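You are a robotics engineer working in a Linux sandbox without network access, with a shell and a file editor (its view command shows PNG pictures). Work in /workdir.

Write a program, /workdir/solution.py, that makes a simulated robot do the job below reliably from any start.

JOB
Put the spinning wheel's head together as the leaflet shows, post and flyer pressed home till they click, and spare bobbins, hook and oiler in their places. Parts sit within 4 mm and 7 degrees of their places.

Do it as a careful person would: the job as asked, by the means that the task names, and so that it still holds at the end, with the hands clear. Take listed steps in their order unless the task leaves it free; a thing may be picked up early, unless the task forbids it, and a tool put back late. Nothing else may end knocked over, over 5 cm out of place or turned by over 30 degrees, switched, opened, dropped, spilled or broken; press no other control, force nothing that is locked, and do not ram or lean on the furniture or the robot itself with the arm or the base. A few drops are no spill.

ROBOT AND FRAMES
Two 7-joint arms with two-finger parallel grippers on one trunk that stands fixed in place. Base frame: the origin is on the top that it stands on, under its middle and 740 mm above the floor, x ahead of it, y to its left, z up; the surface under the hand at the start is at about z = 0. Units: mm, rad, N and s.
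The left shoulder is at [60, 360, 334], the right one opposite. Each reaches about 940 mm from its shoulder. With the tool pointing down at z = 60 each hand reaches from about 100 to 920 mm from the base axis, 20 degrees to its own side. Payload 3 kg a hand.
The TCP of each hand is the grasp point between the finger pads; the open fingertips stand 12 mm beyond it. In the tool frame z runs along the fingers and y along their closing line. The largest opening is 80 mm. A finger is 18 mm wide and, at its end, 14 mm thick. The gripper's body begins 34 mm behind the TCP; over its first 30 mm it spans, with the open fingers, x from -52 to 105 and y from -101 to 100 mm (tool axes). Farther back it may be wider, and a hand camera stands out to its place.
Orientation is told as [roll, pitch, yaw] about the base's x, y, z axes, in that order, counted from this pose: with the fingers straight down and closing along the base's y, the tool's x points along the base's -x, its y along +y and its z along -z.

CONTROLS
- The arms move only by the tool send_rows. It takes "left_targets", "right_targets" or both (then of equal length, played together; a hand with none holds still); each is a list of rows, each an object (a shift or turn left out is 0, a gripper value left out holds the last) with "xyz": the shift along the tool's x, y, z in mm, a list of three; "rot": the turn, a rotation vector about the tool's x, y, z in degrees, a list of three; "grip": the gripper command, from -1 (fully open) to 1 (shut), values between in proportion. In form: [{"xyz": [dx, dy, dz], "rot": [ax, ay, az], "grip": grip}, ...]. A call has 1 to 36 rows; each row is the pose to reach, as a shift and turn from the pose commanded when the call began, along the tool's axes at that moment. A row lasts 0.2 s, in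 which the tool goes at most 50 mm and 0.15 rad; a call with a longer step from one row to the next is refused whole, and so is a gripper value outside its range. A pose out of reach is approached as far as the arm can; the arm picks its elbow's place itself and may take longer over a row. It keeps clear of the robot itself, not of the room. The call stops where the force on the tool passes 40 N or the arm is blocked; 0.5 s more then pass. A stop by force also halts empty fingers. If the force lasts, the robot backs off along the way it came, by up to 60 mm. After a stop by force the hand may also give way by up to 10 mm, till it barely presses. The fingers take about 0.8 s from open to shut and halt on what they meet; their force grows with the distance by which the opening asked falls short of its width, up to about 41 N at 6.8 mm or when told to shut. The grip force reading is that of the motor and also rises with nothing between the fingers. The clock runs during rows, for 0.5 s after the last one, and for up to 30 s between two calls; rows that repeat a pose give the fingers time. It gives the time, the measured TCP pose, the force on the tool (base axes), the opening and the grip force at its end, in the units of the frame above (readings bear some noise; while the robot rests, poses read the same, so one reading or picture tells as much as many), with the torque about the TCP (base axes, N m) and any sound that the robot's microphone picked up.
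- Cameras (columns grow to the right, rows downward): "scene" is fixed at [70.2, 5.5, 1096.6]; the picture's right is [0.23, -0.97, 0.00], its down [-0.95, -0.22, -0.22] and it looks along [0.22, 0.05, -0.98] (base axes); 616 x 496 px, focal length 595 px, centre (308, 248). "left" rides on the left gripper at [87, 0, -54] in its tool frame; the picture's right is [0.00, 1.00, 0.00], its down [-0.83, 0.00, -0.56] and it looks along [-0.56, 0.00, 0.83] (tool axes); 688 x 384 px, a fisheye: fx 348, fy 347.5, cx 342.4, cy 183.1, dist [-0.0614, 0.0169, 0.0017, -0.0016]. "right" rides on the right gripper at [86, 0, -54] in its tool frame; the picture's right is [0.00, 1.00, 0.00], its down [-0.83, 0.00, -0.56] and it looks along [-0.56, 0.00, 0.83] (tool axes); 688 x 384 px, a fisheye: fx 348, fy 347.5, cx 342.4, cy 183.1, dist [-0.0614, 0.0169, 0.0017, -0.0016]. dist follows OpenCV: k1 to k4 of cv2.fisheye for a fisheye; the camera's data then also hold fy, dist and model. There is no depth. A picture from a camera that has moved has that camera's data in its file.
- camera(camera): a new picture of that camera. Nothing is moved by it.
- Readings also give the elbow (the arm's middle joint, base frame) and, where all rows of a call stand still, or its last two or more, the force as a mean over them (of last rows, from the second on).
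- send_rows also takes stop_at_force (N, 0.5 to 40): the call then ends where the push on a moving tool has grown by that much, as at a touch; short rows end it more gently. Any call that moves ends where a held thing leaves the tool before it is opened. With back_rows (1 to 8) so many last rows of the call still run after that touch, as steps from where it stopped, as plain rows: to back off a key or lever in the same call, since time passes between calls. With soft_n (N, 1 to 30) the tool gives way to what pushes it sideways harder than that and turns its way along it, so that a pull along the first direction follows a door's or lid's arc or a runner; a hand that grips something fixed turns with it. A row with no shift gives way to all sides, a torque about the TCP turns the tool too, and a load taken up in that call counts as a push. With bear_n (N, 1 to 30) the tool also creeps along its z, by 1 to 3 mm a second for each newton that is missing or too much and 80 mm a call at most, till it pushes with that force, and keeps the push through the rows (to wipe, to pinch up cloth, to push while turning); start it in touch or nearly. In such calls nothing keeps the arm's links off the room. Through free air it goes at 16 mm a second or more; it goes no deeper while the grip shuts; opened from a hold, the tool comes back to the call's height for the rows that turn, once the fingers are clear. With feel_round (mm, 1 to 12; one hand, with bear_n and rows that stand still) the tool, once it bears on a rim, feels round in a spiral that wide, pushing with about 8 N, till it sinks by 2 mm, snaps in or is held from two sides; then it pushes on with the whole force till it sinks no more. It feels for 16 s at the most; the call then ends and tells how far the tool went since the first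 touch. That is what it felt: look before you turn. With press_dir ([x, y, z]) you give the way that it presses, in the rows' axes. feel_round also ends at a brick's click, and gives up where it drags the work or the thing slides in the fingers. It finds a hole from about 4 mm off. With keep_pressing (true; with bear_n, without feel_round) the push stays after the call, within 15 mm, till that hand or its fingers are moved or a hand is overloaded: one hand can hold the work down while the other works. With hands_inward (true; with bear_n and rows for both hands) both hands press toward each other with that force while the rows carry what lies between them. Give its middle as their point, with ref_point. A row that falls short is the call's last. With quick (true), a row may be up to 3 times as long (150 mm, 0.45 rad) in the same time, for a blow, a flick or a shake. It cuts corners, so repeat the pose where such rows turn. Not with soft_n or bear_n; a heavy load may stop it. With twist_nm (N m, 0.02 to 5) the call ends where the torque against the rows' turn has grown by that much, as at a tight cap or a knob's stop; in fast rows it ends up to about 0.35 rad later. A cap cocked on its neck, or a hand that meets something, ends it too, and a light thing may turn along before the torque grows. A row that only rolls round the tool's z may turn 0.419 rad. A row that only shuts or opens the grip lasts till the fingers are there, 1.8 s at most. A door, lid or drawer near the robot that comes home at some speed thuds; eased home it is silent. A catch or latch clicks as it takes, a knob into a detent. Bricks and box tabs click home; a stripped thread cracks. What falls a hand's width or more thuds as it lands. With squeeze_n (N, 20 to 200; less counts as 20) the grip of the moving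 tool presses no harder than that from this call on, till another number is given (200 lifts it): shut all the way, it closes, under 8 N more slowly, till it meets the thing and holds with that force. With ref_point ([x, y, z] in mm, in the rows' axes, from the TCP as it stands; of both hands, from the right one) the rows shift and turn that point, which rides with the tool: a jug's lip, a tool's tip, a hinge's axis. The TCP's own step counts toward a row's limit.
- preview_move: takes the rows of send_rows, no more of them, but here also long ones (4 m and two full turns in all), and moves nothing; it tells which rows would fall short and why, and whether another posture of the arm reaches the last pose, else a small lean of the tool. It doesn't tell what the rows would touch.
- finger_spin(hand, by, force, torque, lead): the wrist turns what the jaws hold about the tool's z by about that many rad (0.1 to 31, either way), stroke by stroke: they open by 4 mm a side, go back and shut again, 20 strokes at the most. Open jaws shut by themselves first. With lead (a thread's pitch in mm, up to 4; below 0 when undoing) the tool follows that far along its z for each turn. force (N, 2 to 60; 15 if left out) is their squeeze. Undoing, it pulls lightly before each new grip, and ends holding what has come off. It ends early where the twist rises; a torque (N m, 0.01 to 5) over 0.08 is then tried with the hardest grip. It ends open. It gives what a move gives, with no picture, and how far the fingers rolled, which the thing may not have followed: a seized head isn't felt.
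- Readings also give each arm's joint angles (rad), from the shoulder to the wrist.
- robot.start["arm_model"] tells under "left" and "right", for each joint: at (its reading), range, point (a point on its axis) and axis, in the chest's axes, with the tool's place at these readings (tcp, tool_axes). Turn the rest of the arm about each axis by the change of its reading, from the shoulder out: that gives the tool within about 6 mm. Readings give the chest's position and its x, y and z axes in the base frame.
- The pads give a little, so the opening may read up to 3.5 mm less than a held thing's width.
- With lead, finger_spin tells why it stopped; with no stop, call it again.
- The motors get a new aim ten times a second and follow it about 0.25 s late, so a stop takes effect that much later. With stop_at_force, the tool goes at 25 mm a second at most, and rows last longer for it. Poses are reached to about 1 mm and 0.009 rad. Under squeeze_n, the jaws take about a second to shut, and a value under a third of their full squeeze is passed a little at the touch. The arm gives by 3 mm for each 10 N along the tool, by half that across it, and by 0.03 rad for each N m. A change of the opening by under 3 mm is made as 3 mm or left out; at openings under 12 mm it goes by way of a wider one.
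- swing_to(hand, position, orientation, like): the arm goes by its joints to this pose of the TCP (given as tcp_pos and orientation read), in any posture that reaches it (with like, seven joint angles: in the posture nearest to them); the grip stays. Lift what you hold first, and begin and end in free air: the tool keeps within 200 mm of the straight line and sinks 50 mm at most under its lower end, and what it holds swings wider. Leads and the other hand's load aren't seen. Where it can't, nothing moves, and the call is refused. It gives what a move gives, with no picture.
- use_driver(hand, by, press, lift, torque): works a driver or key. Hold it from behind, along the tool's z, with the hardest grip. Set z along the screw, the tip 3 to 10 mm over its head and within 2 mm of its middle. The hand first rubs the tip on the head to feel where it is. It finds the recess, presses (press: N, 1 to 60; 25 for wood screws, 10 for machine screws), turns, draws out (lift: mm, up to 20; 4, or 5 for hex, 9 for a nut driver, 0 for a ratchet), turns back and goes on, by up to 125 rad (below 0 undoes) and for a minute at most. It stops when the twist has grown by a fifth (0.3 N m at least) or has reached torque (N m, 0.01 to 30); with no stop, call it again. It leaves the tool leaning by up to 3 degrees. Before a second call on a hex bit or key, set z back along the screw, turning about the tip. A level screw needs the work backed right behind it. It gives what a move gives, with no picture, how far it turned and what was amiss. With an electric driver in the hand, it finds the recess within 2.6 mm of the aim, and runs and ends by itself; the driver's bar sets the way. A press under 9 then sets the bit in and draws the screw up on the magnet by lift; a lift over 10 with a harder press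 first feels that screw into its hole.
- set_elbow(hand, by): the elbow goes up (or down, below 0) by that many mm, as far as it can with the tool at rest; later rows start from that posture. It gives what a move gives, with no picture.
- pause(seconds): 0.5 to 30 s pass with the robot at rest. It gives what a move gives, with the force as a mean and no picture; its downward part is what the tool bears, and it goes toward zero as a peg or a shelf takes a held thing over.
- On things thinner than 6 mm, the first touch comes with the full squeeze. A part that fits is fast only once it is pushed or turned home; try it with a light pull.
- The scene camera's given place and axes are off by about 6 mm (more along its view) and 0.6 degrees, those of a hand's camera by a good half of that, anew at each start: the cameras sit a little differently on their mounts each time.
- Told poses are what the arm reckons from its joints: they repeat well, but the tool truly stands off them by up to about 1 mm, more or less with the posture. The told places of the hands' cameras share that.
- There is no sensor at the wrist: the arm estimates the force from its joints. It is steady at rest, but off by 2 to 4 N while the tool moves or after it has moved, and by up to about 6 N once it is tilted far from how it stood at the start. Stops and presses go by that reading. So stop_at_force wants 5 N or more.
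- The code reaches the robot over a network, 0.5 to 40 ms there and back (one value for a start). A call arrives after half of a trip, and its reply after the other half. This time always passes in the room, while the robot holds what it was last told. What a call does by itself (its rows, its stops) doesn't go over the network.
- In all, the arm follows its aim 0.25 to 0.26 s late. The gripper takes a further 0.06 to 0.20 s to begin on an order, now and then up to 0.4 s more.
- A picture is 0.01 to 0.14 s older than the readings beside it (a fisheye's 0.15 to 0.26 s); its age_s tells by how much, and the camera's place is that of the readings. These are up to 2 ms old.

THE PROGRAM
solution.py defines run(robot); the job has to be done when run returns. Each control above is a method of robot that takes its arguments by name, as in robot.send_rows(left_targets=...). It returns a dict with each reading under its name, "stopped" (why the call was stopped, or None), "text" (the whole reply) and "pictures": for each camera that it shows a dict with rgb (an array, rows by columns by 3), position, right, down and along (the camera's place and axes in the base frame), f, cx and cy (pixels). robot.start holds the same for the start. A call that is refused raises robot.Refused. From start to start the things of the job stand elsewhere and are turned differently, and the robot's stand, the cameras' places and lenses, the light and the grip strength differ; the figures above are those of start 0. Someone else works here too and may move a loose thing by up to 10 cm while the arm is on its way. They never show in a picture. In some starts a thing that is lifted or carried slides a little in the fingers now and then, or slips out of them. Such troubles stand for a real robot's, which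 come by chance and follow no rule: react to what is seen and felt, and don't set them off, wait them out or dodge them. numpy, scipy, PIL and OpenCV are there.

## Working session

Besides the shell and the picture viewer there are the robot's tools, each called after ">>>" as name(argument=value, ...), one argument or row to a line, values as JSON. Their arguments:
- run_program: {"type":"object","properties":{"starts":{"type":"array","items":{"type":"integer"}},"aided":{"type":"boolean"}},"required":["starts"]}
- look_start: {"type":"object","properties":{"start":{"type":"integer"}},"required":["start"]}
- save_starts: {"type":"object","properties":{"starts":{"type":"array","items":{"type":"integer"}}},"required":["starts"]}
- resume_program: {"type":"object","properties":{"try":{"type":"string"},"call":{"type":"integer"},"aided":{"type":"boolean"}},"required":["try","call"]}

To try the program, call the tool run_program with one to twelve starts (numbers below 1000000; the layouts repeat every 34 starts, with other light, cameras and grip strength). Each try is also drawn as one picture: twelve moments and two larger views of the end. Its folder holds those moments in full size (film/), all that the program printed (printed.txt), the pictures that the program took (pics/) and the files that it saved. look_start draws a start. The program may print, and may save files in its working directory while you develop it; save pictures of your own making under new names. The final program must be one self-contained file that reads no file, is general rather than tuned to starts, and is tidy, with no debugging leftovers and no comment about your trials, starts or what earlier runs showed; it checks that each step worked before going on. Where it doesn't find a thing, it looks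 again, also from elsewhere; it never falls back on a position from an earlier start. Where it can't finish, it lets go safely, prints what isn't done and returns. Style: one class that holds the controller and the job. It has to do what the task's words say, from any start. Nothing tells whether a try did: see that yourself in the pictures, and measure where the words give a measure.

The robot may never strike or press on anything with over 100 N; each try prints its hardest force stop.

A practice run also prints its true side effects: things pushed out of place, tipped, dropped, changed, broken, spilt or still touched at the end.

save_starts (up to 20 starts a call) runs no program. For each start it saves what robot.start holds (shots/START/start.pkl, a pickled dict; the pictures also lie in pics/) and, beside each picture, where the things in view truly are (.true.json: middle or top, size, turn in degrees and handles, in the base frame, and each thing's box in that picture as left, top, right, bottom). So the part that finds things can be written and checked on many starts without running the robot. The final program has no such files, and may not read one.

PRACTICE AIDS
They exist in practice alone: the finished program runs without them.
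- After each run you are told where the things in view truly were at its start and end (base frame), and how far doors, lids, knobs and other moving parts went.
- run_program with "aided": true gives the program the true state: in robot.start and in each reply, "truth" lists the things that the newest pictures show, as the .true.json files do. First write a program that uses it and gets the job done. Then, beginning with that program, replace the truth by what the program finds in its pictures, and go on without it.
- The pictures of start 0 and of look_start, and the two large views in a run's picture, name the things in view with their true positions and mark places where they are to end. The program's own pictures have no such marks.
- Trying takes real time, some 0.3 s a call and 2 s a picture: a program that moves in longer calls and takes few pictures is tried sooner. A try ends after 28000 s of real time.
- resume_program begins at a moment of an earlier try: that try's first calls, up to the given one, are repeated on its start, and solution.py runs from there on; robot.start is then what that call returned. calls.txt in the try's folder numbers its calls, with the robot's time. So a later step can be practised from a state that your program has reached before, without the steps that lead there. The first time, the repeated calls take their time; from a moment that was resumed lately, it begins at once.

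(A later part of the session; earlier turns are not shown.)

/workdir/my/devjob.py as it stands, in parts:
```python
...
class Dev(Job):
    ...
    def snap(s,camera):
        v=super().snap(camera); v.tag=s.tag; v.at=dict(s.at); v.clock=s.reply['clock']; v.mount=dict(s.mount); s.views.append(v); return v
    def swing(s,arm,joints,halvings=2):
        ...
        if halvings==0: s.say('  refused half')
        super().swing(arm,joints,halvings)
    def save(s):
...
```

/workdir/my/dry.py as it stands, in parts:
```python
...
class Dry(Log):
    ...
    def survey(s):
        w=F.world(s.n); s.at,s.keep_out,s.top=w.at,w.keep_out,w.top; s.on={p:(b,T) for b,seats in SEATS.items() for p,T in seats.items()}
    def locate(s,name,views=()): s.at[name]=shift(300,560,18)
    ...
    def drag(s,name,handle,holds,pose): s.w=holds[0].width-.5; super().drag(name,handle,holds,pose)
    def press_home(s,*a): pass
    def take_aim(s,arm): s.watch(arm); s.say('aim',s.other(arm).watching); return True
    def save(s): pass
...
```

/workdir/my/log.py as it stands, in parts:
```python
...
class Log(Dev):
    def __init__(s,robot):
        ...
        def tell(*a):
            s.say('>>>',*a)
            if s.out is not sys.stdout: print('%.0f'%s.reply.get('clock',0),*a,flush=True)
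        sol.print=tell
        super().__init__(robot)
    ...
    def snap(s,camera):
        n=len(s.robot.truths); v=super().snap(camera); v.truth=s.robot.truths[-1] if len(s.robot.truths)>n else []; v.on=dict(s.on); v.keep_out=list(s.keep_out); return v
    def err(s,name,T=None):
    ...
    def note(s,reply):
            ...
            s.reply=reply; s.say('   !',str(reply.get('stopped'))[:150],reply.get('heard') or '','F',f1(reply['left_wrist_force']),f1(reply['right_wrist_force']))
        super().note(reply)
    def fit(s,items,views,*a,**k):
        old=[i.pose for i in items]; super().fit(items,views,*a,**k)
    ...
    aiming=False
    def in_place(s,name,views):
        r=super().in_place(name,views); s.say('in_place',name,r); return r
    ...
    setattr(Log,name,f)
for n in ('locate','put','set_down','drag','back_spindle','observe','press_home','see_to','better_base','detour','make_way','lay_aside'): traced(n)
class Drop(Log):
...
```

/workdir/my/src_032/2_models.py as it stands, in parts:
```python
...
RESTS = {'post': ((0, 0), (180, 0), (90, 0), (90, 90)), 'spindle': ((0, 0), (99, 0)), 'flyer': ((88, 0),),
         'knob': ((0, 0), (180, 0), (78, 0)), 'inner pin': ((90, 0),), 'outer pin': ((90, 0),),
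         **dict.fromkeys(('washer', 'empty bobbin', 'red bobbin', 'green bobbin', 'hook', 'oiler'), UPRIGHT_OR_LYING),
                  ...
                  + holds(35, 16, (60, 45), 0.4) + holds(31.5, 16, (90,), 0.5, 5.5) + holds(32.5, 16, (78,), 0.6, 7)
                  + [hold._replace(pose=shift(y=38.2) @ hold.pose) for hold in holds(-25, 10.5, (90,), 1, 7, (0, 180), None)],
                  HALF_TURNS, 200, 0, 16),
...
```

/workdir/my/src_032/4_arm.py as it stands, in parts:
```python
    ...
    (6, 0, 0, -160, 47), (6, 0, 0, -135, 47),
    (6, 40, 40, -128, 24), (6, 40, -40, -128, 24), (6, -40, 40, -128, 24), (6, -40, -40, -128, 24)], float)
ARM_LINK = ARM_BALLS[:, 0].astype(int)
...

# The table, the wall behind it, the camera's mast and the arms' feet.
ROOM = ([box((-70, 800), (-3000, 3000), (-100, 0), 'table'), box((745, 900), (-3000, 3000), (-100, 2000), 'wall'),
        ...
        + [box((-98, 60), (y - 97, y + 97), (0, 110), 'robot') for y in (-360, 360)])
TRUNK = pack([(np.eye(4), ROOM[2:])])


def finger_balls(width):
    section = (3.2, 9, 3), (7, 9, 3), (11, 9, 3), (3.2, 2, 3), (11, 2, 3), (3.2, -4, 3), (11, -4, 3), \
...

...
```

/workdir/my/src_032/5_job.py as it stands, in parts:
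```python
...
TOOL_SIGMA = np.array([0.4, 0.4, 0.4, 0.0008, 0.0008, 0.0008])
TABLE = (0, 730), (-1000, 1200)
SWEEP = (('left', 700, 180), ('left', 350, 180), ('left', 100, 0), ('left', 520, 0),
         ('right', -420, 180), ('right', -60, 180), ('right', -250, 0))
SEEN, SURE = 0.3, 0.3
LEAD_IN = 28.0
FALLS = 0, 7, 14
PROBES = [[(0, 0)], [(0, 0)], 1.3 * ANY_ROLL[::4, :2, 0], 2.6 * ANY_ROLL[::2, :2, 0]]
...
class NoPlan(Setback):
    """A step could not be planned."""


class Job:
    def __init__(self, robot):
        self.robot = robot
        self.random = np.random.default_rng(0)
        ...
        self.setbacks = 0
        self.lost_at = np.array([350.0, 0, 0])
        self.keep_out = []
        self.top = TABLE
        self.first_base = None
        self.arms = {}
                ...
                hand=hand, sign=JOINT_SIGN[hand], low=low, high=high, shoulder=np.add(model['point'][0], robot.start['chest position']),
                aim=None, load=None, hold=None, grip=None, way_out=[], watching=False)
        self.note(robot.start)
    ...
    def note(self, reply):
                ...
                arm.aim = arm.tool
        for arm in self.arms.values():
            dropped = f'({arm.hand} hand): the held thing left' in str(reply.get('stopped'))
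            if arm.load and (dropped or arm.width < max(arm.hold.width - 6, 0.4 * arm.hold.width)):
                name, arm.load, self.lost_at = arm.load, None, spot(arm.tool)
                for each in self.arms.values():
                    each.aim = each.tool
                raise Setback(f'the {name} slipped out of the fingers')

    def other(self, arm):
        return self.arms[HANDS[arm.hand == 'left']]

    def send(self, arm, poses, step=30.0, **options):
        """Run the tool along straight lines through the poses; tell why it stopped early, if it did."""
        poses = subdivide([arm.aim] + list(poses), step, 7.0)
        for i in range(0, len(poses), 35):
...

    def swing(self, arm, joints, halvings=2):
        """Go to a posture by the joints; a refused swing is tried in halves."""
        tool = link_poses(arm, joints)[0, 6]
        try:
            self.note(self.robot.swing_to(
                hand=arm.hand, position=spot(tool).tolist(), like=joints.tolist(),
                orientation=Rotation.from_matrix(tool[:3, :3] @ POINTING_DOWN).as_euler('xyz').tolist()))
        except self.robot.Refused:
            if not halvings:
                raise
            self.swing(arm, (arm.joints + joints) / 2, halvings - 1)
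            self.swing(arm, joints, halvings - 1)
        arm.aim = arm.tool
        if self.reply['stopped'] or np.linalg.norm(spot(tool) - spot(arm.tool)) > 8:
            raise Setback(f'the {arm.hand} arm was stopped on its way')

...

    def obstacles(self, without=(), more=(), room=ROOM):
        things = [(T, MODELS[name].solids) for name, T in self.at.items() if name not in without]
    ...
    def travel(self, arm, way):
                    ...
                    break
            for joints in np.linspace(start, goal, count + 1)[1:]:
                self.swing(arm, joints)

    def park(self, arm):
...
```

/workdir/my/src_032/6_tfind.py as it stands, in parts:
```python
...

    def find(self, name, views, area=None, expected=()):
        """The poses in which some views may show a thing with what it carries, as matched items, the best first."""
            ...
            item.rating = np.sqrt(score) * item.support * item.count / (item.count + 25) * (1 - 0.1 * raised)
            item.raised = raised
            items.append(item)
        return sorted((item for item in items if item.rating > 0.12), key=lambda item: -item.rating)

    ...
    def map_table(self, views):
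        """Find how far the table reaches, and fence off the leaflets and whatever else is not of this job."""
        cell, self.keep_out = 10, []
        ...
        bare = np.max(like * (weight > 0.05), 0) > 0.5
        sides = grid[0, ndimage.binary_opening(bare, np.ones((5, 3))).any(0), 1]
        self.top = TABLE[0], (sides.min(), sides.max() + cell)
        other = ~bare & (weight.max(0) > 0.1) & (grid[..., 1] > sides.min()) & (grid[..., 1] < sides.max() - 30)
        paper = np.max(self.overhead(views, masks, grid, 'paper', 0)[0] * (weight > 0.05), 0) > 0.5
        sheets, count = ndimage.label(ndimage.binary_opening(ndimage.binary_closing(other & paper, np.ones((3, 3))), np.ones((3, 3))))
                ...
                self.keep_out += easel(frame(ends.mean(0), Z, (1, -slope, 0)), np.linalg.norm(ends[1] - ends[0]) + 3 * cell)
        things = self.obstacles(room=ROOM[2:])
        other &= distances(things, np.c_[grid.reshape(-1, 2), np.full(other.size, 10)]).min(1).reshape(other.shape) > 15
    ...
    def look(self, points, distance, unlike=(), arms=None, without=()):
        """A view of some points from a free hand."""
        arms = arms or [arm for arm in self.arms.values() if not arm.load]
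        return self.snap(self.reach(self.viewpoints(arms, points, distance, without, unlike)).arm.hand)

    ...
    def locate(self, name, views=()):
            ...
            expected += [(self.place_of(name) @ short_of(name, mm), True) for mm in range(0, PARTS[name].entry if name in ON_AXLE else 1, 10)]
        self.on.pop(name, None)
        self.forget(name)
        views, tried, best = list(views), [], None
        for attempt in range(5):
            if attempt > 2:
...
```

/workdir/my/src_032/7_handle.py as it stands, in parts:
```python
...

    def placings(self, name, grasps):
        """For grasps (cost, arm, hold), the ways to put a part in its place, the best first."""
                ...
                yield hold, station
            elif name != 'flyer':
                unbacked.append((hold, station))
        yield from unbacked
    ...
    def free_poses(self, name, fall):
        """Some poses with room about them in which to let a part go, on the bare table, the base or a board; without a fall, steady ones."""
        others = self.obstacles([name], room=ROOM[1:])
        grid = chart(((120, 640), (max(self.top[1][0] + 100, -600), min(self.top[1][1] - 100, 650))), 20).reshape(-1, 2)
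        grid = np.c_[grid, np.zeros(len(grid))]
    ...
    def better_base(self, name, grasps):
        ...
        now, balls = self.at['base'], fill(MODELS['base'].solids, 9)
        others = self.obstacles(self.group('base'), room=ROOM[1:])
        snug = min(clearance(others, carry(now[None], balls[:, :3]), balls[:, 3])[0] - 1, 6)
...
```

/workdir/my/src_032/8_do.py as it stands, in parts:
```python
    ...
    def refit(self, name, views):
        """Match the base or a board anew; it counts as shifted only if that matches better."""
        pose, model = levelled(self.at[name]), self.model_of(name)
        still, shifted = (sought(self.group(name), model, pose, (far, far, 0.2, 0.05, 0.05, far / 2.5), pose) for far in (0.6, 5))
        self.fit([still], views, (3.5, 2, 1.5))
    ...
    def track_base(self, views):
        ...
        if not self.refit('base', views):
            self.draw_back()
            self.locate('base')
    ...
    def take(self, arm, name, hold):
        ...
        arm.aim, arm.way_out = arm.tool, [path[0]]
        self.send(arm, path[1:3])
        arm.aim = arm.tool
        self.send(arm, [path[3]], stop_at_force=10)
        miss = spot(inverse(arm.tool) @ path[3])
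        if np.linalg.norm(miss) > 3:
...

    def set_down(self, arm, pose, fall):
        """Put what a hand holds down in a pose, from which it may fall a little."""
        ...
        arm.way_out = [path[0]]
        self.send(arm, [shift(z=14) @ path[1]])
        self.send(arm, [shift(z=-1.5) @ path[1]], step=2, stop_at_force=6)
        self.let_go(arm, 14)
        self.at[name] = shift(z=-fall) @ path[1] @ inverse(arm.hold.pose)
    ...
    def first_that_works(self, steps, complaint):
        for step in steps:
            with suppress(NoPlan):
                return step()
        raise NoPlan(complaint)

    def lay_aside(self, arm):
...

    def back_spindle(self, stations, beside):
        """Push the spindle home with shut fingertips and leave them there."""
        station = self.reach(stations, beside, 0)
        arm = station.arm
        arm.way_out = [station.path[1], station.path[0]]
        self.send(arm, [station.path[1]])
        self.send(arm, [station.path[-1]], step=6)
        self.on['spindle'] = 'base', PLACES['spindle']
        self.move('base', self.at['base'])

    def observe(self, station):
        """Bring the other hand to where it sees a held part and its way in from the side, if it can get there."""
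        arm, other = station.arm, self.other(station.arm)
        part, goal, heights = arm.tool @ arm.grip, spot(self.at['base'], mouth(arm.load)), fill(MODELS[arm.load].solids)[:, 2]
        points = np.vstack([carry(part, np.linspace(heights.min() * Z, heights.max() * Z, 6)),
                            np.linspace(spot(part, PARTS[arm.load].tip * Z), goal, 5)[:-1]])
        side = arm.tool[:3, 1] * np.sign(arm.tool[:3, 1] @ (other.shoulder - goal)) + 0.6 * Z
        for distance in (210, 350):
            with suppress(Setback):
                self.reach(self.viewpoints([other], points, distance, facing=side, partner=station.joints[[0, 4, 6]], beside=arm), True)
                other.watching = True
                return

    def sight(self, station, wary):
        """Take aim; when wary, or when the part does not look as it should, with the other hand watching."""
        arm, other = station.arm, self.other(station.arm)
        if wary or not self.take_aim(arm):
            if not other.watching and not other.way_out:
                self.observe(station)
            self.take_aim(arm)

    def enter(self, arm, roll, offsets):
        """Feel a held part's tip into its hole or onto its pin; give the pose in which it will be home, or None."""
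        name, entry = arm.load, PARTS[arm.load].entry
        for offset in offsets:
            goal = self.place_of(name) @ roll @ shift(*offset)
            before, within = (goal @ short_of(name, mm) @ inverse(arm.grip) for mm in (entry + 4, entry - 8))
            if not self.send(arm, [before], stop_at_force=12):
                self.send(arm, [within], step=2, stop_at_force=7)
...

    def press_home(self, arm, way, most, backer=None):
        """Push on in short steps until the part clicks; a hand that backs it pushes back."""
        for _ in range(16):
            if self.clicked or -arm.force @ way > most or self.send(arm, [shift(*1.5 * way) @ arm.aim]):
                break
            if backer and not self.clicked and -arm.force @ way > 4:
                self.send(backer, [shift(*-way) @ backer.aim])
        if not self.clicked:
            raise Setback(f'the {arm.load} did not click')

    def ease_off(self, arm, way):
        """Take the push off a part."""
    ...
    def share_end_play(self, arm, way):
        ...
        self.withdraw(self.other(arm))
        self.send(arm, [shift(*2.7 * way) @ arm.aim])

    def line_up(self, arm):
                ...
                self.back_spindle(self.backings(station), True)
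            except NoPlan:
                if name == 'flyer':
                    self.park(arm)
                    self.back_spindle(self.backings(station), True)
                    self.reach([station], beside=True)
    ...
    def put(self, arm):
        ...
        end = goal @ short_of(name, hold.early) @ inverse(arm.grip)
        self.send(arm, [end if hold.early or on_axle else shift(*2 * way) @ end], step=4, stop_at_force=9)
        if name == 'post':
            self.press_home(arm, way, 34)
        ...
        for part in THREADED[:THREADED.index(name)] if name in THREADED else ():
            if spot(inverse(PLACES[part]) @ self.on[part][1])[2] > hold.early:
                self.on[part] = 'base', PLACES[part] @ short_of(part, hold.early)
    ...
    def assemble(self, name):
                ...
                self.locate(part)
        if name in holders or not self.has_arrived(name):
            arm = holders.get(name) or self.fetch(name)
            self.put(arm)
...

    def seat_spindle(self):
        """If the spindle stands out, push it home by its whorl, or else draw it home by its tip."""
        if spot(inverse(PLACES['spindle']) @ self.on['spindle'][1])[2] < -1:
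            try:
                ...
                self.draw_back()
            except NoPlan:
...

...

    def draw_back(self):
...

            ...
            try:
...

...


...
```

```bash
cd /workdir/my; cat > e1.py <<'EOF'
from ed import *
# ---- models
sub('2_models.py',"'knob': ((0, 0), (180, 0), (78, 0))","'knob': ((0, 0), (180, 0), (90, 0))")
sub('2_models.py',"shift(y=38.2) @ hold.pose) for hold in holds(-25, 10.5,","shift(y=40.2) @ hold.pose) for hold in holds(-25, 14.2,")
# ---- arm
sub('4_arm.py',"""    (6, 40, 40, -128, 24), (6, 40, -40, -128, 24), (6, -40, 40, -128, 24), (6, -40, -40, -128, 24)], float)""",
"""    (6, 12, -72, -126, 24), (6, -12, -72, -126, 24), (6, 0, -48, -130, 34), (6, 0, 66, -122, 24)], float)""")
s=open('src/4_arm.py').read(); a=s.index('# The table, the wall behind'); b=s.index('def finger_balls')
s=s[:a]+'''# The camera's mast and the arms' feet.
STAND = ([rod(0, 75, 50, 'robot'), box((-110, 78), (-30, 30), (70, 105), 'robot'),
          rod(0, 900, 20, 'robot', at=shift(z=95) @ turn(Y, -12))]
         + [rod(0, 300, 60, 'robot', at=shift(60, y)) for y in (-360, 360)]
         + [rod(0, 130, 76, 'robot', at=shift(60, y)) for y in (-360, 360)]
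         + [box((-98, 60), (y - 97, y + 97), (0, 110), 'robot') for y in (-360, 360)])
TRUNK = pack([(np.eye(4), STAND)])
TABLE_TOP = box((-70, 800), (-3000, 3000), (-100, 0), 'table')


'''+s[b:]
open('src/4_arm.py','w').write(s)
# ---- job
sub('5_job.py',"TABLE = (0, 730), (-1000, 1200)\n","TABLE = (0, 755), (-1000, 1200)\nNEAREST_WALL = 670\n")
sub('5_job.py',"SEEN, SURE = 0.3, 0.3\n","SEEN, SURE = 0.3, 0.3\nTRIES, LAST_RESORT = 10, 3\n")
sub('5_job.py','''    """A step could not be planned."""
''','''    """A step could not be planned."""


class Slip(Exception):
    """A part has left the fingers."""
''')
sub('5_job.py',"""        self.lost_at = np.array([350.0, 0, 0])
        self.keep_out = []
        self.top = TABLE
""","""        self.spindle_in_doubt = False
        self.lost_at = np.array([350.0, 0, 0])
        self.taken_from = {}
        self.keep_out = []
        self.top = TABLE
        self.wall = NEAREST_WALL
""")
sub('5_job.py',"aim=None, load=None, hold=None, grip=None, way_out=[], watching=False)","aim=None, load=None, hold=None, grip=None, way_out=[], watching=False, slipped=False)")
sub('5_job.py',"""                name, arm.load, self.lost_at = arm.load, None, spot(arm.tool)
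""","""                name, arm.load, arm.slipped, self.lost_at = arm.load, None, True, spot(arm.tool)
""")
sub('5_job.py',"raise Setback(f'the {name} slipped out of the fingers')","raise Slip(f'the {name} slipped out of the fingers')")
sub('5_job.py',"""        return self.arms[HANDS[arm.hand == 'left']]
""","""        return self.arms[HANDS[arm.hand == 'left']]

    def free_arms(self):
        return [arm for arm in self.arms.values() if not arm.load]
""")
method('5_job.py','swing','''
    def swing(self, arm, joints, halvings=2):
        """Go to a posture by the joints, and tell whether the arm got there; a refused swing is tried in halves."""
        tool = link_poses(arm, joints)[0, 6]
        try:
            self.note(self.robot.swing_to(
                hand=arm.hand, position=spot(tool).tolist(), like=joints.tolist(),
                orientation=Rotation.from_matrix(tool[:3, :3] @ POINTING_DOWN).as_euler('xyz').tolist()))
        except self.robot.Refused:
            if not halvings:
                raise NoPlan(f'the {arm.hand} arm cannot swing there') from None
            return self.swing(arm, (arm.joints + joints) / 2, halvings - 1) and self.swing(arm, joints, halvings - 1)
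        arm.aim = arm.tool
        return not self.reply['stopped'] and np.linalg.norm(spot(tool) - spot(arm.tool)) < 8
''')
method('5_job.py','obstacles','''
    def obstacles(self, without=(), more=(), table=True):
        room = STAND + [TABLE_TOP] * table + [box((self.wall, 1000), (-3000, 3000), (-100, 2000), 'wall')]
        things = [(T, MODELS[name].solids) for name, T in self.at.items() if name not in without]
        return pack([(np.eye(4), room + self.keep_out), *things, *more])
''')
sub('5_job.py',"""            for joints in np.linspace(start, goal, count + 1)[1:]:
                self.swing(arm, joints)
""","""            stages = np.linspace(start, goal, count + 1)
            for before, joints in zip(stages, stages[1:]):
                if not self.swing(arm, joints):
                    self.swing(arm, before)
                    raise Setback(f'the {arm.hand} arm was stopped on its way')
""")
sub('5_job.py',"""        except self.robot.Refused:
            return False
        return arrives""","""        except NoPlan:
            return False
        return arrives""")
# ---- see
sub('6_see.py',"(np.eye(4), ROOM[2:])","(np.eye(4), STAND)")
sub('6_tfind.py',"""        sides = grid[0, ndimage.binary_opening(bare, np.ones((5, 3))).any(0), 1]
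        self.top = TABLE[0], (sides.min(), sides.max() + cell)
        other = ~bare & (weight.max(0) > 0.1) & (grid[..., 1] > sides.min()) & (grid[..., 1] < sides.max() - 30)
""","""        depths = np.max(ndimage.binary_opening(bare, np.ones((5, 3))) * grid[..., 0], 0)
        sides = grid[0, depths > 0, 1]
        self.wall = max(np.percentile(depths[depths > 0], 90), NEAREST_WALL)
        self.top = (0, self.wall), (sides.min(), sides.max() + cell)
        other = ~bare & (weight.max(0) > 0.1) & (grid[..., 0] < self.wall - cell)
        other &= (grid[..., 1] > sides.min()) & (grid[..., 1] < sides.max() - 30)
""")
sub('6_tfind.py','"""Find how far the table reaches, and fence off','"""Find how far the table reaches, with the wall behind it, and fence off')
sub('6_tfind.py',"things = self.obstacles(room=ROOM[2:])","things = self.obstacles(table=False)")
sub('6_tfind.py',"""        arms = arms or [arm for arm in self.arms.values() if not arm.load]
        return self.snap(self.reach(self.viewpoints(arms, points, distance, without, unlike)).arm.hand)""",
"""        return self.snap(self.reach(self.viewpoints(arms or self.free_arms(), points, distance, without, unlike)).arm.hand)""")
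sub('7_handle.py',"others = self.obstacles([name], room=ROOM[1:])","others = self.obstacles([name], table=False)")
sub('7_handle.py',"self.obstacles(self.group('base'), room=ROOM[1:])","self.obstacles(self.group('base'), table=False)")
sub('7_handle.py',"""            elif name != 'flyer':
""","""            elif self.may_go_unbacked(name):
""")
sub('7_handle.py',"""    def placings(self, name, grasps):""","""    def may_go_unbacked(self, name):
        return name != 'flyer' and self.setbacks >= LAST_RESORT

    def placings(self, name, grasps):""")
sub('7_handle.py',"grid = chart(((120, 640), ","grid = chart(((120, min(self.wall - 100, 640)), ")
# ---- do
sub('8_do.py',"""        pose, model = levelled(self.at[name]), self.model_of(name)
        still, shifted = (sought(self.group(name), model, pose,""","""        firm = [part for part in self.group(name)[1:] if name != 'base' or part not in ON_AXLE]
        pose, model = levelled(self.at[name]), self.model_of(name, firm)
        still, shifted = (sought([name, *firm], model, pose,""")
sub('8_do.py',"""        self.send(arm, path[1:3])
        arm.aim = arm.tool
        self.send(arm, [path[3]], stop_at_force=10)
""","""        if not self.send(arm, path[1:3], stop_at_force=14):
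            arm.aim = arm.tool
            self.send(arm, [path[3]], stop_at_force=10)
""")
sub('8_do.py',"""        self.on.pop(name, None)
        self.forget(name)
        arm.way_out = [path[4]]
""","""        self.taken_from[name] = self.at[name]
        self.on.pop(name, None)
        self.forget(name)
        arm.way_out = [path[4]]
""")
sub('8_do.py',"""        self.send(arm, [shift(z=14) @ path[1]])
        self.send(arm, [shift(z=-1.5) @ path[1]], step=2, stop_at_force=6)
""","""        if not self.send(arm, [shift(z=14) @ path[1]], stop_at_force=12):
            self.send(arm, [shift(z=-1.5) @ path[1]], step=2, stop_at_force=6)
""")
sub('8_do.py',"""    def set_down(self, arm, pose, fall):""",'''    def shed(self, arm):
        """After a slip the part may still hang in the fingers: if so, lower them as far as there is room; then open them."""
        arm.slipped, start = False, arm.tool
        self.jaws(arm, 0, squeeze_n=20)
        if arm.width > 0.4:
            solids, balls, way, low = self.obstacles(), self.tool_balls(arm.width + 24), arm.joints[None], start
            for tool in subdivide([start, shift(z=-600) @ start], 8):
                way = follow(arm, way[0], [tool])
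                if (way is None or not self.at_ease(arm, way, solids, self.other(arm).joints)
                        or clearance(solids, carry(tool[None], balls[:, :3]), balls[:, 3])[0] < 2):
                    break
                low = tool
            self.send(arm, [low], stop_at_force=7)
            self.jaws(arm, min(arm.width + 24, 80))
            arm.way_out = [start] + arm.way_out

    def set_down(self, arm, pose, fall):''')
sub('8_do.py',"if so, lower them as far as there is room; then open them.","if so, lower it as far as there is room and let it go.")
sub('8_do.py',"""            for arm in self.arms.values():
                balls, others = self.tool_balls(opening(hold))""","""            for arm in self.free_arms():
                balls, others = self.tool_balls(opening(hold))""")
method('8_do.py','back_spindle','''
    def back_spindle(self, stations, beside):
        """Push the spindle home with shut fingertips and leave them there."""
        station = self.reach(stations, beside, 0)
        arm = station.arm
        arm.way_out = [station.path[1], station.path[0]]
        if self.send(arm, [station.path[1]], stop_at_force=14) or self.send(arm, [station.path[-1]], step=6, stop_at_force=16):
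            self.spindle_in_doubt = True
            raise Setback('the fingers met something on their way to the whorl')
        self.note_spindle(0)

    def short(self, name):
        """How far a part on the axle is short of its place."""
        return short_of(name, 1)[2, 3] * spot(inverse(PLACES[name]) @ self.on[name][1])[2]

    def note_spindle(self, out):
        """Note how far the spindle stands out; as it goes in, it takes along what is on it."""
        way = max(self.short('spindle') - out, 0)
        self.on.update({part: ('base', self.on[part][1] @ short_of(part, way)) for part in THREADED if part in self.group('base')})
        self.on['spindle'] = 'base', PLACES['spindle'] @ short_of('spindle', out)
        self.move('base', self.at['base'])

    def gauge_spindle(self):
        """See how far the spindle stands out of the post."""
        views = []
        for _ in range(3):
            views.append(self.look(carry(self.place_of('spindle'), np.linspace(0, -90 * Z, 5)), 220, views, without=['spindle']))
            self.track_base(views)
            place = self.place_of('spindle')
            items = [sought(['spindle'], MODELS['spindle'], place @ short_of('spindle', mm), (1, 1, 4, 1, 1, 0.1), place) for mm in range(0, 110, 5)]
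            for item in items:
                self.fit([item], views, (5, 3, 2, 1.5))
            best = max(items, key=lambda item: item.evidence)
            if best.support > 1.2 * SEEN:
                self.spindle_in_doubt = False
                return self.note_spindle(max(-spot(inverse(place) @ best.pose)[2], 0))
        raise Setback('the whorl is not to be seen')
''')
method('8_do.py','press_home','''
    def press_home(self, arm, way, most, backer=None):
        """Push on in short steps until the part clicks; a hand that backs it comes to meet it, so that the spindle stays home."""
        for _ in range(16):
            if backer and not self.clicked:
                self.send(backer, [shift(*-1.2 * way) @ backer.aim])
            if self.clicked or -arm.force @ way > most or self.send(arm, [shift(*(1.0 if backer else 1.5) * way) @ arm.aim]):
                break
        if not self.clicked:
            raise Setback(f'the {arm.load} did not click')
''')
sub('8_do.py',"shift(*2.7 * way) @ arm.aim","shift(*3 * way) @ arm.aim")
sub('8_do.py',"""                if name == 'flyer':
                    self.park(arm)
""","""                self.spindle_in_doubt = self.may_go_unbacked(name)
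                if not self.spindle_in_doubt:
                    self.park(arm)
""")
sub('8_do.py',"""        self.send(arm, [end if hold.early or on_axle else shift(*2 * way) @ end], step=4, stop_at_force=9)
""","""        beyond = -4 if name == 'flyer' else 0 if hold.early or on_axle else 2
        self.send(arm, [shift(*beyond * way) @ end], step=4, stop_at_force=9)
""")
sub('8_do.py',"if spot(inverse(PLACES[part]) @ self.on[part][1])[2] > hold.early:","if self.short(part) > hold.early:")
sub('8_do.py',"""        if name in holders or not self.has_arrived(name):
""","""        with suppress(NoPlan):
            self.seat_spindle()
        if name in holders or not self.has_arrived(name):
""")
method('8_do.py','seat_spindle','''
    def seat_spindle(self):
        """If the spindle stands out, push it home by its whorl, or else draw it home by its tip."""
        if self.spindle_in_doubt:
            self.gauge_spindle()
        if 'spindle' in self.group('base') and self.short('spindle') > 3:
            try:
                self.back_spindle(merge(*(self.whorl_stations(arm) for arm in self.free_arms()), key=lambda station: station.cost), False)
                self.draw_back()
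            except NoPlan:
                self.drag('spindle', 'spindle', SHAFT_HANDLES, self.place_of('spindle'))
                self.note_spindle(0)
''')
method('8_do.py','draw_back','''
    def draw_back(self):
        for arm in self.arms.values():
            with suppress(Setback, Slip):
                if arm.slipped:
                    self.shed(arm)
                self.withdraw(arm)
''')
method('8_do.py','see_to','''
    def see_to(self, name):
        """Put one part in its place; whatever goes wrong, draw back and try again."""
        for self.setbacks in range(TRIES):
            try:
                if name not in self.group('base'):
                    self.assemble(name)
                return self.seat_spindle()
            except Exception as trouble:
                print(f'Setback with the {name}: {trouble}.')
                self.draw_back()
        raise Setback(f'the {name} could not be put in its place')
''')
method('8_do.py','work','''
    def work(self):
        try:
            self.survey()
            self.first_base = self.at['base']
            for name in PARTS:
                self.see_to(name)
        except Setback as trouble:
            print(f'Stopped: {trouble}.')
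        for step, arm in product((self.lay_aside, self.make_room), self.arms.values()):
            self.draw_back()
            with suppress(Setback, Slip):
                step(arm)
        missing = [name for name in PARTS if name not in self.group('base')]
        print('Not done: ' + ', '.join(missing) + '.' if missing else 'The head is put together.')
''')
# ---- dev
sub('../log.py',"""            s.say('>>>',*a)
""","""            s.say('>>>',*a)
            if sys.exc_info()[0] and not issubclass(sys.exc_info()[0],(Setback,Slip)): traceback.print_exc(file=sys.stdout)
""")
sub('../log.py',"""        super().note(reply)
""","""        for k,v in reply.items():
            if 'leant' in k or 'leant' in str(v)[:300] and k!='text': s.say('   LEANT',k,str(v)[:100],[np.round(reply[h+'_joint angles'],3).tolist() for h in HANDS]); print('LEANT',k,str(v)[:80],'%.0f'%reply['clock'])
        super().note(reply)
""")
sub('../log.py',"'make_way','lay_aside')","'make_way','lay_aside','shed','gauge_spindle')")
sub('../log.py',"v.on=dict(s.on); v.keep_out=list(s.keep_out); return v","v.on=dict(s.on); v.keep_out=list(s.keep_out); v.top=s.top; v.wall=s.wall; v.table_tint=dict(s.table_tint); s.views.append(SimpleNamespace(**{k:x for k,x in vars(v).items() if k not in('image','tint')})); return v")
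sub('../devjob.py',"v.mount=dict(s.mount); s.views.append(v); return v","v.mount=dict(s.mount); return v")
sub('../devjob.py',"        super().swing(arm,joints,halvings)","        return super().swing(arm,joints,halvings)")
sub('../log.py',"    def in_place(s,name,views):","""    def map_table(s,views):
        super().map_table(views); s.say('table',s.top,len(s.keep_out))
    def note_spindle(s,out):
        super().note_spindle(out); s.say('spindle out %.1f'%out,s.err('spindle'))
    def in_place(s,name,views):""")
sub('../dry.py',"s.at,s.keep_out,s.top=w.at,w.keep_out,w.top;","s.at,s.keep_out,s.top=w.at,w.keep_out,w.top; s.wall=690 if s.n==13 else 730;")
sub('../dry.py',"    def press_home(s,*a): pass","    def press_home(s,*a): pass\n    def gauge_spindle(s): s.spindle_in_doubt=False; s.say('>>>','gauge')")
EOF
python3 e1.py && sed -i 's/ROOM\[2:\]/STAND/' top.py && ./build.sh && python3 -c "import final"; sed -n '/def locate/,$p' src/6_tfind.py | head -5
```

```text
    def locate(self, name, views=()):
        """Find a thing and make sure of it from close by, going on to further views until it is found."""
        expected = [(self.at[name], name in PARTS)] if name in self.at and not views else []
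        last = spot(self.at[name]) if name in self.at else self.lost_at
        if name in PARTS and not views and np.linalg.norm(last - spot(self.at['base'], mouth(name))) < 170:
```

```bash
cd /workdir/my; cat > e2.py <<'EOF'
from ed import *
sub('6_tfind.py',"""    def find(self, name, views, area=None, expected=()):""",'''    def colouring(self, item, views):
        """From 0 to 1, how well the colours in some views agree with those of a match."""
        own, likes = pack([(item.pose, item.model.solids)]), [0.0]
        for view, solid in product(views, item.model.solids):
            eye, balls = self.eye(view), fill([solid], 4)
            points = carry(item.pose, balls[:, :3])
            points += balls[:, 3:] * unit(spot(eye) - points)
            pixels = project(view, carry(inverse(eye), points))
            shown = in_picture(view, pixels) & ~hidden(own, spot(eye), points, 3) & ~hidden(pack(self.bodies(view, item.names)), spot(eye), points)
            likes += list(likeness(sample(view.tint, pixels[shown]) - self.table_tint[view.camera], solid.stuff))
        return np.mean(likes)

    def find(self, name, views, area=None, expected=()):''')
sub('6_tfind.py',"""            item.raised = raised
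""","""            item.raised = raised
            item.score, item.colour = score, self.colouring(item, shown)  #DBG
""")
EOF
python3 e2.py; ./build.sh
cat > x1.py <<'EOF'
"""finder on recorded surveys"""
from vt import *
from log import TRUE, MID
import glob
def prep(run):
    ds=pickle.load(open(f'/workdir/runs/{run}/views.pkl','rb'))
    n=int(run.split('start')[1])
    if len(ds)<16 or 'links' not in ds[0] or 'on' not in ds[0]: return None
    k=next(i for i,d in enumerate(ds) if i>8 and 'base' in d['at'] and not all(p in d['at'] for p in('post','knob','oiler')) or i==14)
    vs=[]
    for d in ds[:14]:
        v=SimpleNamespace(**d); v.image=cv2.GaussianBlur(v.rgb.astype(np.float32),(0,0),0.7); v.tint=tints(v.rgb); vs.append(v)
    j=job(n); d=ds[14]; j.at=dict(d['at']); j.on=dict(d['on']); j.mount=dict(d['mount'])
    for v in vs: j.table_tint.setdefault(v.camera,table_tint(v.rgb))
    for p in ('post','knob','oiler'): j.at.pop(p,None)
    j.map_table(vs)
    return j,vs,[t for v in vs for t in v.truth]
if __name__=='__main__':
  runs=[f.split('/')[2] for f in sorted(glob.glob('../runs/*/views.pkl'))[::-1]]
  seen=set(); runs=[r for r in runs if int(r[:3])>=14 and not (r[4:] in seen or seen.add(r[4:]))]
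  k,m=int(sys.argv[1]),int(sys.argv[2])
  for run in runs[k::m]:
    r=prep(run)
    if not r: continue
    j,vs,T=r; print(run,int(run.split('start')[1])%34,'wall',j.wall,len(j.keep_out))
    for name in ('post','oiler','knob'):
        c=[t for t in T if t['name']==TRUE[name]]
        t0=time.process_time(); its=j.find(name,vs)
        out=[]
        for i in its[:5]:
            e=np.linalg.norm(spot(i.pose,(0,0,MID.get(name,0)))-c[0]['centre']) if c else -1
            out.append('%s%s r%.2f sc%.2f su%.2f c%.2f'%('T' if e<4 else 'n' if e<30 else 'F','^'*int(i.raised),i.rating,i.score,i.support,i.colour))
        print('  ',name,c[0]['tilt'] if c else '?',' | '.join(out),'%.0fs'%(time.process_time()-t0),flush=True)
        if its: j.move(name,its[0].pose)
EOF
export OMP_NUM_THREADS=1 OPENBLAS_NUM_THREADS=1; (timeout 540 python3 x1.py 0 2 > o1.txt 2>&1 &) ; timeout 540 python3 x1.py 1 2 > o2.txt 2>&1; cat o1.txt o2.txt | cut -c1-190
```

```text
028_start157 21 wall 720.0 7
   post 90 T r0.48 sc0.43 su0.75 c0.80 | n r0.33 sc0.42 su0.53 c0.76 | n r0.23 sc0.40 su0.38 c0.77 | T r0.23 sc0.41 su0.37 c0.77 | F r0.17 sc0.27 su0.35 c0.59 22s
   oiler 0 T r0.34 sc0.18 su0.84 c0.55 11s
   knob 0 T r0.46 sc0.62 su0.61 c0.91 | F^ r0.22 sc0.45 su0.43 c0.70 | F^ r0.20 sc0.43 su0.38 c0.60 | F^ r0.19 sc0.46 su0.37 c0.71 | F^ r0.17 sc0.37 su0.34 c0.70 12s
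028_start120 18 wall 740.0 9
   post 90 T r0.43 sc0.43 su0.68 c0.78 | T r0.29 sc0.43 su0.45 c0.76 | T r0.25 sc0.42 su0.39 c0.76 | T r0.22 sc0.42 su0.35 c0.76 21s
   oiler 0 T r0.32 sc0.30 su0.63 c0.55 11s
   knob 0 F^ r0.25 sc0.48 su0.47 c0.50 | F^ r0.25 sc0.48 su0.47 c0.50 | F^ r0.23 sc0.48 su0.44 c0.62 | F^ r0.22 sc0.36 su0.51 c0.70 | F^ r0.20 sc0.40 su0.42 c0.62 12s
028_start116 14 wall 740.0 11
   post 90 T r0.49 sc0.47 su0.74 c0.74 | T r0.30 sc0.46 su0.46 c0.73 | n r0.23 sc0.44 su0.35 c0.72 | F r0.21 sc0.27 su0.45 c0.61 | T r0.21 sc0.45 su0.32 c0.71 25s
   oiler 0 T r0.36 sc0.29 su0.71 c0.56 11s
   knob 0 T r0.31 sc0.57 su0.44 c0.77 | F^ r0.16 sc0.44 su0.29 c0.88 | F^ r0.15 sc0.42 su0.29 c0.88 | F^ r0.15 sc0.40 su0.29 c0.44 | F^ r0.14 sc0.43 su0.26 c0.80 11s
028_start105 3 wall 740.0 7
   post 90 T r0.37 sc0.35 su0.65 c0.31 | T r0.24 sc0.33 su0.42 c0.48 | T r0.20 sc0.33 su0.36 c0.47 | T r0.15 sc0.33 su0.27 c0.47 | F r0.14 sc0.34 su0.25 c0.31 23s
   oiler 0 T r0.41 sc0.31 su0.79 c0.65 | n r0.13 sc0.28 su0.26 c0.30 12s
   knob 0 T r0.32 sc0.55 su0.46 c0.62 | n r0.15 sc0.31 su0.29 c0.52 | F^ r0.15 sc0.43 su0.27 c0.65 | F^ r0.13 sc0.36 su0.28 c0.31 13s
027_start123 21 wall 710.0 7
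   post 90 T r0.49 sc0.45 su0.76 c0.83 | T r0.31 sc0.43 su0.50 c0.80 | n r0.25 sc0.43 su0.39 c0.80 | T r0.23 sc0.42 su0.36 c0.78 | F r0.16 sc0.27 su0.33 c0.61 23s
   oiler 0 T r0.35 sc0.19 su0.86 c0.50 11s
   knob 0 T r0.41 sc0.61 su0.56 c0.95 | F^ r0.18 sc0.42 su0.36 c0.64 | F^ r0.18 sc0.34 su0.37 c0.71 | F^ r0.17 sc0.46 su0.34 c0.55 | F^ r0.17 sc0.34 su0.38 c0.57 12s
027_start109 7 wall 730.0 7
   post 90 T r0.46 sc0.47 su0.69 c0.88 | T r0.31 sc0.46 su0.46 c0.85 | T r0.27 sc0.45 su0.41 c0.83 | T r0.26 sc0.44 su0.40 c0.82 | F r0.15 sc0.34 su0.27 c0.30 22s
   oiler 0 T r0.28 sc0.16 su0.77 c0.28 12s
   knob 0 T r0.47 sc0.64 su0.64 c0.88 | n r0.20 sc0.39 su0.35 c0.50 | F^ r0.18 sc0.43 su0.35 c0.69 | F^ r0.17 sc0.38 su0.36 c0.69 | T r0.16 sc0.35 su0.30 c0.72 12s
022_start94 26 wall 740.0 9
   post 90 T r0.37 sc0.38 su0.63 c0.71 | T r0.24 sc0.36 su0.42 c0.71 | T r0.21 sc0.35 su0.37 c0.70 | T r0.18 sc0.31 su0.34 c0.71 | F r0.15 sc0.28 su0.29 c0.33 25s
   oiler 0 T r0.33 sc0.23 su0.71 c0.64 16s
   knob 0 T r0.48 sc0.61 su0.68 c0.85 | n r0.22 sc0.34 su0.41 c0.75 | n r0.18 sc0.34 su0.33 c0.55 | F^ r0.17 sc0.40 su0.31 c0.83 | F^ r0.17 sc0.40 su0.31 c0.83 17s
022_start85 17 wall 740.0 5
   post 90 T r0.36 sc0.30 su0.68 c0.42 | T r0.24 sc0.27 su0.47 c0.57 | T r0.23 sc0.26 su0.46 c0.51 | F r0.13 sc0.29 su0.26 c0.12 | F r0.12 sc0.29 su0.25 c0.76 29s
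   oiler 0 T r0.37 sc0.29 su0.73 c0.67 | F r0.12 sc0.21 su0.28 c0.40 15s
   knob 0 T r0.37 sc0.59 su0.51 c0.65 | n r0.19 sc0.37 su0.33 c0.54 | n r0.17 sc0.36 su0.30 c0.68 | n r0.16 sc0.34 su0.30 c0.69 | F^ r0.16 sc0.45 su0.29 c0.61 16s
022_start81 13 wall 690.0 7
   post 90 T r0.48 sc0.58 su0.64 c0.85 | T r0.32 sc0.58 su0.43 c0.85 | T r0.26 sc0.56 su0.36 c0.81 | T r0.26 sc0.54 su0.36 c0.81 24s
   oiler 0 T r0.38 sc0.27 su0.76 c0.65 | n r0.14 sc0.27 su0.28 c0.32 14s
   knob 0 T r0.38 sc0.70 su0.50 c0.68 | F^ r0.19 sc0.43 su0.35 c0.82 | F^ r0.16 sc0.40 su0.31 c0.53 | F^ r0.14 sc0.38 su0.27 c0.56 | F^ r0.14 sc0.37 su0.27 c0.80 14s
022_start77 9 wall 740.0 5
   post 0 T r0.16 sc0.39 su0.26 c0.78 | T r0.15 sc0.37 su0.26 c0.77 | F r0.12 sc0.31 su0.23 c0.52 29s
   oiler 0 T r0.31 sc0.29 su0.60 c0.59 15s
   knob 0 T r0.39 sc0.35 su0.76 c0.44 | F^ r0.17 sc0.45 su0.34 c0.53 | F^ r0.15 sc0.38 su0.29 c0.35 | F^ r0.13 sc0.38 su0.26 c0.63 | F^ r0.13 sc0.36 su0.26 c0.63 16s
028_start127 25 wall 740.0 7
   post 90 T r0.50 sc0.48 su0.74 c0.90 | T r0.34 sc0.47 su0.50 c0.89 | T r0.28 sc0.46 su0.42 c0.87 | T r0.26 sc0.46 su0.39 c0.87 22s
   oiler 0 T r0.28 sc0.16 su0.78 c0.46 | n r0.12 sc0.16 su0.35 c0.30 | F r0.12 sc0.18 su0.32 c0.32 11s
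   knob 0 T r0.38 sc0.56 su0.55 c0.75 | F^ r0.19 sc0.36 su0.54 c0.66 | n r0.15 sc0.32 su0.28 c0.59 | F^ r0.13 sc0.39 su0.31 c0.45 | F^ r0.13 sc0.39 su0.31 c0.45 13s
028_start118 16 wall 730.0 8
   post 90 n r0.30 sc0.49 su0.44 c0.75 | n r0.28 sc0.48 su0.42 c0.71 | n r0.24 sc0.46 su0.37 c0.72 | n r0.24 sc0.47 su0.36 c0.72 | F r0.14 sc0.32 su0.26 c0.31 20s
   oiler 0 n r0.33 sc0.25 su0.69 c0.41 | F r0.15 sc0.27 su0.30 c0.25 11s
   knob 0 T r0.26 sc0.58 su0.36 c0.80 | n r0.15 sc0.36 su0.26 c0.76 | F^ r0.15 sc0.41 su0.27 c0.79 | F^ r0.14 sc0.47 su0.26 c0.83 | F^ r0.14 sc0.42 su0.26 c0.83 13s
028_start115 13 wall 690.0 7
   post 90 T r0.42 sc0.57 su0.57 c0.81 | T r0.35 sc0.57 su0.47 c0.81 | T r0.33 sc0.56 su0.45 c0.77 | T r0.29 sc0.55 su0.40 c0.76 | F r0.15 sc0.31 su0.28 c0.68 21s
   oiler 0 T r0.33 sc0.27 su0.69 c0.55 | n r0.15 sc0.27 su0.31 c0.40 | F r0.14 sc0.26 su0.28 c0.35 11s
   knob 0 T r0.34 sc0.69 su0.52 c0.83 | F^ r0.17 sc0.35 su0.34 c0.75 | F^ r0.13 sc0.37 su0.26 c0.75 | F^ r0.12 sc0.39 su0.24 c0.63 | n r0.12 sc0.35 su0.24 c0.71 10s
027_start130 28 wall 740.0 9
   post 90 T r0.49 sc0.50 su0.72 c0.73 | T r0.32 sc0.52 su0.46 c0.70 | T r0.29 sc0.50 su0.41 c0.68 | T r0.25 sc0.48 su0.37 c0.69 20s
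   oiler 0 T r0.34 sc0.24 su0.75 c0.46 | F r0.15 sc0.22 su0.33 c0.27 12s
   knob 0 T r0.39 sc0.63 su0.55 c0.73 | F^ r0.21 sc0.51 su0.39 c0.77 | F^ r0.20 sc0.50 su0.39 c0.77 | F^ r0.18 sc0.46 su0.35 c0.75 | T r0.18 sc0.40 su0.30 c0.41 13s
027_start117 15 wall 740.0 9
   post 90 T r0.46 sc0.40 su0.75 c0.55 | T r0.27 sc0.41 su0.43 c0.56 | n r0.23 sc0.36 su0.39 c0.57 | T r0.23 sc0.37 su0.38 c0.53 | F^ r0.13 sc0.37 su0.23 c0.59 28s
   oiler 0 T r0.39 sc0.29 su0.75 c0.63 | n r0.13 sc0.30 su0.25 c0.29 12s
   knob 0 T r0.35 sc0.60 su0.49 c0.80 | F^ r0.16 sc0.44 su0.29 c0.86 | F^ r0.15 sc0.42 su0.29 c0.86 | F^ r0.13 sc0.33 su0.30 c0.48 | F r0.12 sc0.30 su0.24 c0.15 12s
022_start98 30 wall 740.0 7
   post 90 T r0.42 sc0.46 su0.64 c0.74 | T r0.25 sc0.44 su0.39 c0.68 | n r0.24 sc0.45 su0.37 c0.73 | n r0.21 sc0.44 su0.33 c0.70 | F r0.16 sc0.29 su0.30 c0.20 22s
   oiler 0 T r0.37 sc0.30 su0.73 c0.63 12s
   knob 0 T r0.39 sc0.42 su0.64 c0.55 | F^ r0.16 sc0.46 su0.31 c0.54 | F^ r0.15 sc0.45 su0.27 c0.82 | F^ r0.14 sc0.43 su0.27 c0.82 | F^ r0.14 sc0.44 su0.26 c0.83 12s
022_start90 22 wall 740.0 5
   post 90 T r0.42 sc0.33 su0.75 c0.52 | T r0.23 sc0.30 su0.43 c0.48 | T r0.22 sc0.30 su0.41 c0.50 | T r0.19 sc0.31 su0.36 c0.49 | F^ r0.14 sc0.51 su0.22 c0.36 22s
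   oiler 0 T r0.30 sc0.15 su0.82 c0.32 11s
   knob 0 T r0.41 sc0.64 su0.60 c0.92 | T r0.21 sc0.35 su0.39 c0.70 | F^ r0.17 sc0.34 su0.34 c0.15 | F^ r0.17 sc0.43 su0.30 c0.31 | F^ r0.16 sc0.36 su0.31 c0.29 16s
022_start83 15 wall 715.9999 9
   post 90 T r0.44 sc0.40 su0.72 c0.53 | T r0.26 sc0.39 su0.43 c0.52 | T r0.22 sc0.42 su0.35 c0.55 | n r0.17 sc0.37 su0.29 c0.53 30s
   oiler 0 T r0.31 sc0.27 su0.62 c0.58 15s
   knob 0 T r0.41 sc0.66 su0.55 c0.91 | F r0.27 sc0.48 su0.43 c0.75 | F r0.23 sc0.41 su0.39 c0.80 | F r0.19 sc0.40 su0.34 c0.79 | F^ r0.19 sc0.42 su0.39 c0.55 16s
022_start78 10 wall 740.0 7
   post 90 T r0.35 sc0.50 su0.51 c0.79 | n r0.20 sc0.47 su0.30 c0.76 | n r0.20 sc0.49 su0.29 c0.77 | n r0.20 sc0.47 su0.29 c0.74 | F r0.14 sc0.38 su0.24 c0.32 27s
   oiler 0 T r0.47 sc0.34 su0.83 c0.59 15s
   knob 0 T r0.38 sc0.62 su0.53 c0.89 | n r0.16 sc0.32 su0.30 c0.58 | n r0.15 sc0.34 su0.28 c0.52 | T r0.15 sc0.34 su0.28 c0.67 | F^ r0.14 sc0.39 su0.26 c0.24 16s
022_start73 5 wall 730.0 7
   post 90 T r0.24 sc0.49 su0.36 c0.70 | T r0.24 sc0.49 su0.35 c0.73 | T r0.20 sc0.46 su0.30 c0.68 | n r0.17 sc0.49 su0.25 c0.69 | F^ r0.16 sc0.57 su0.24 c0.71 26s
   oiler 0 T r0.34 sc0.25 su0.72 c0.60 14s
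   knob 0 T r0.35 sc0.52 su0.52 c0.82 | F^ r0.26 sc0.31 su0.95 c0.00 | F r0.18 sc0.37 su0.36 c0.76 | F^ r0.18 sc0.40 su0.34 c0.58 | F^ r0.16 sc0.40 su0.32 c0.28 17s
```

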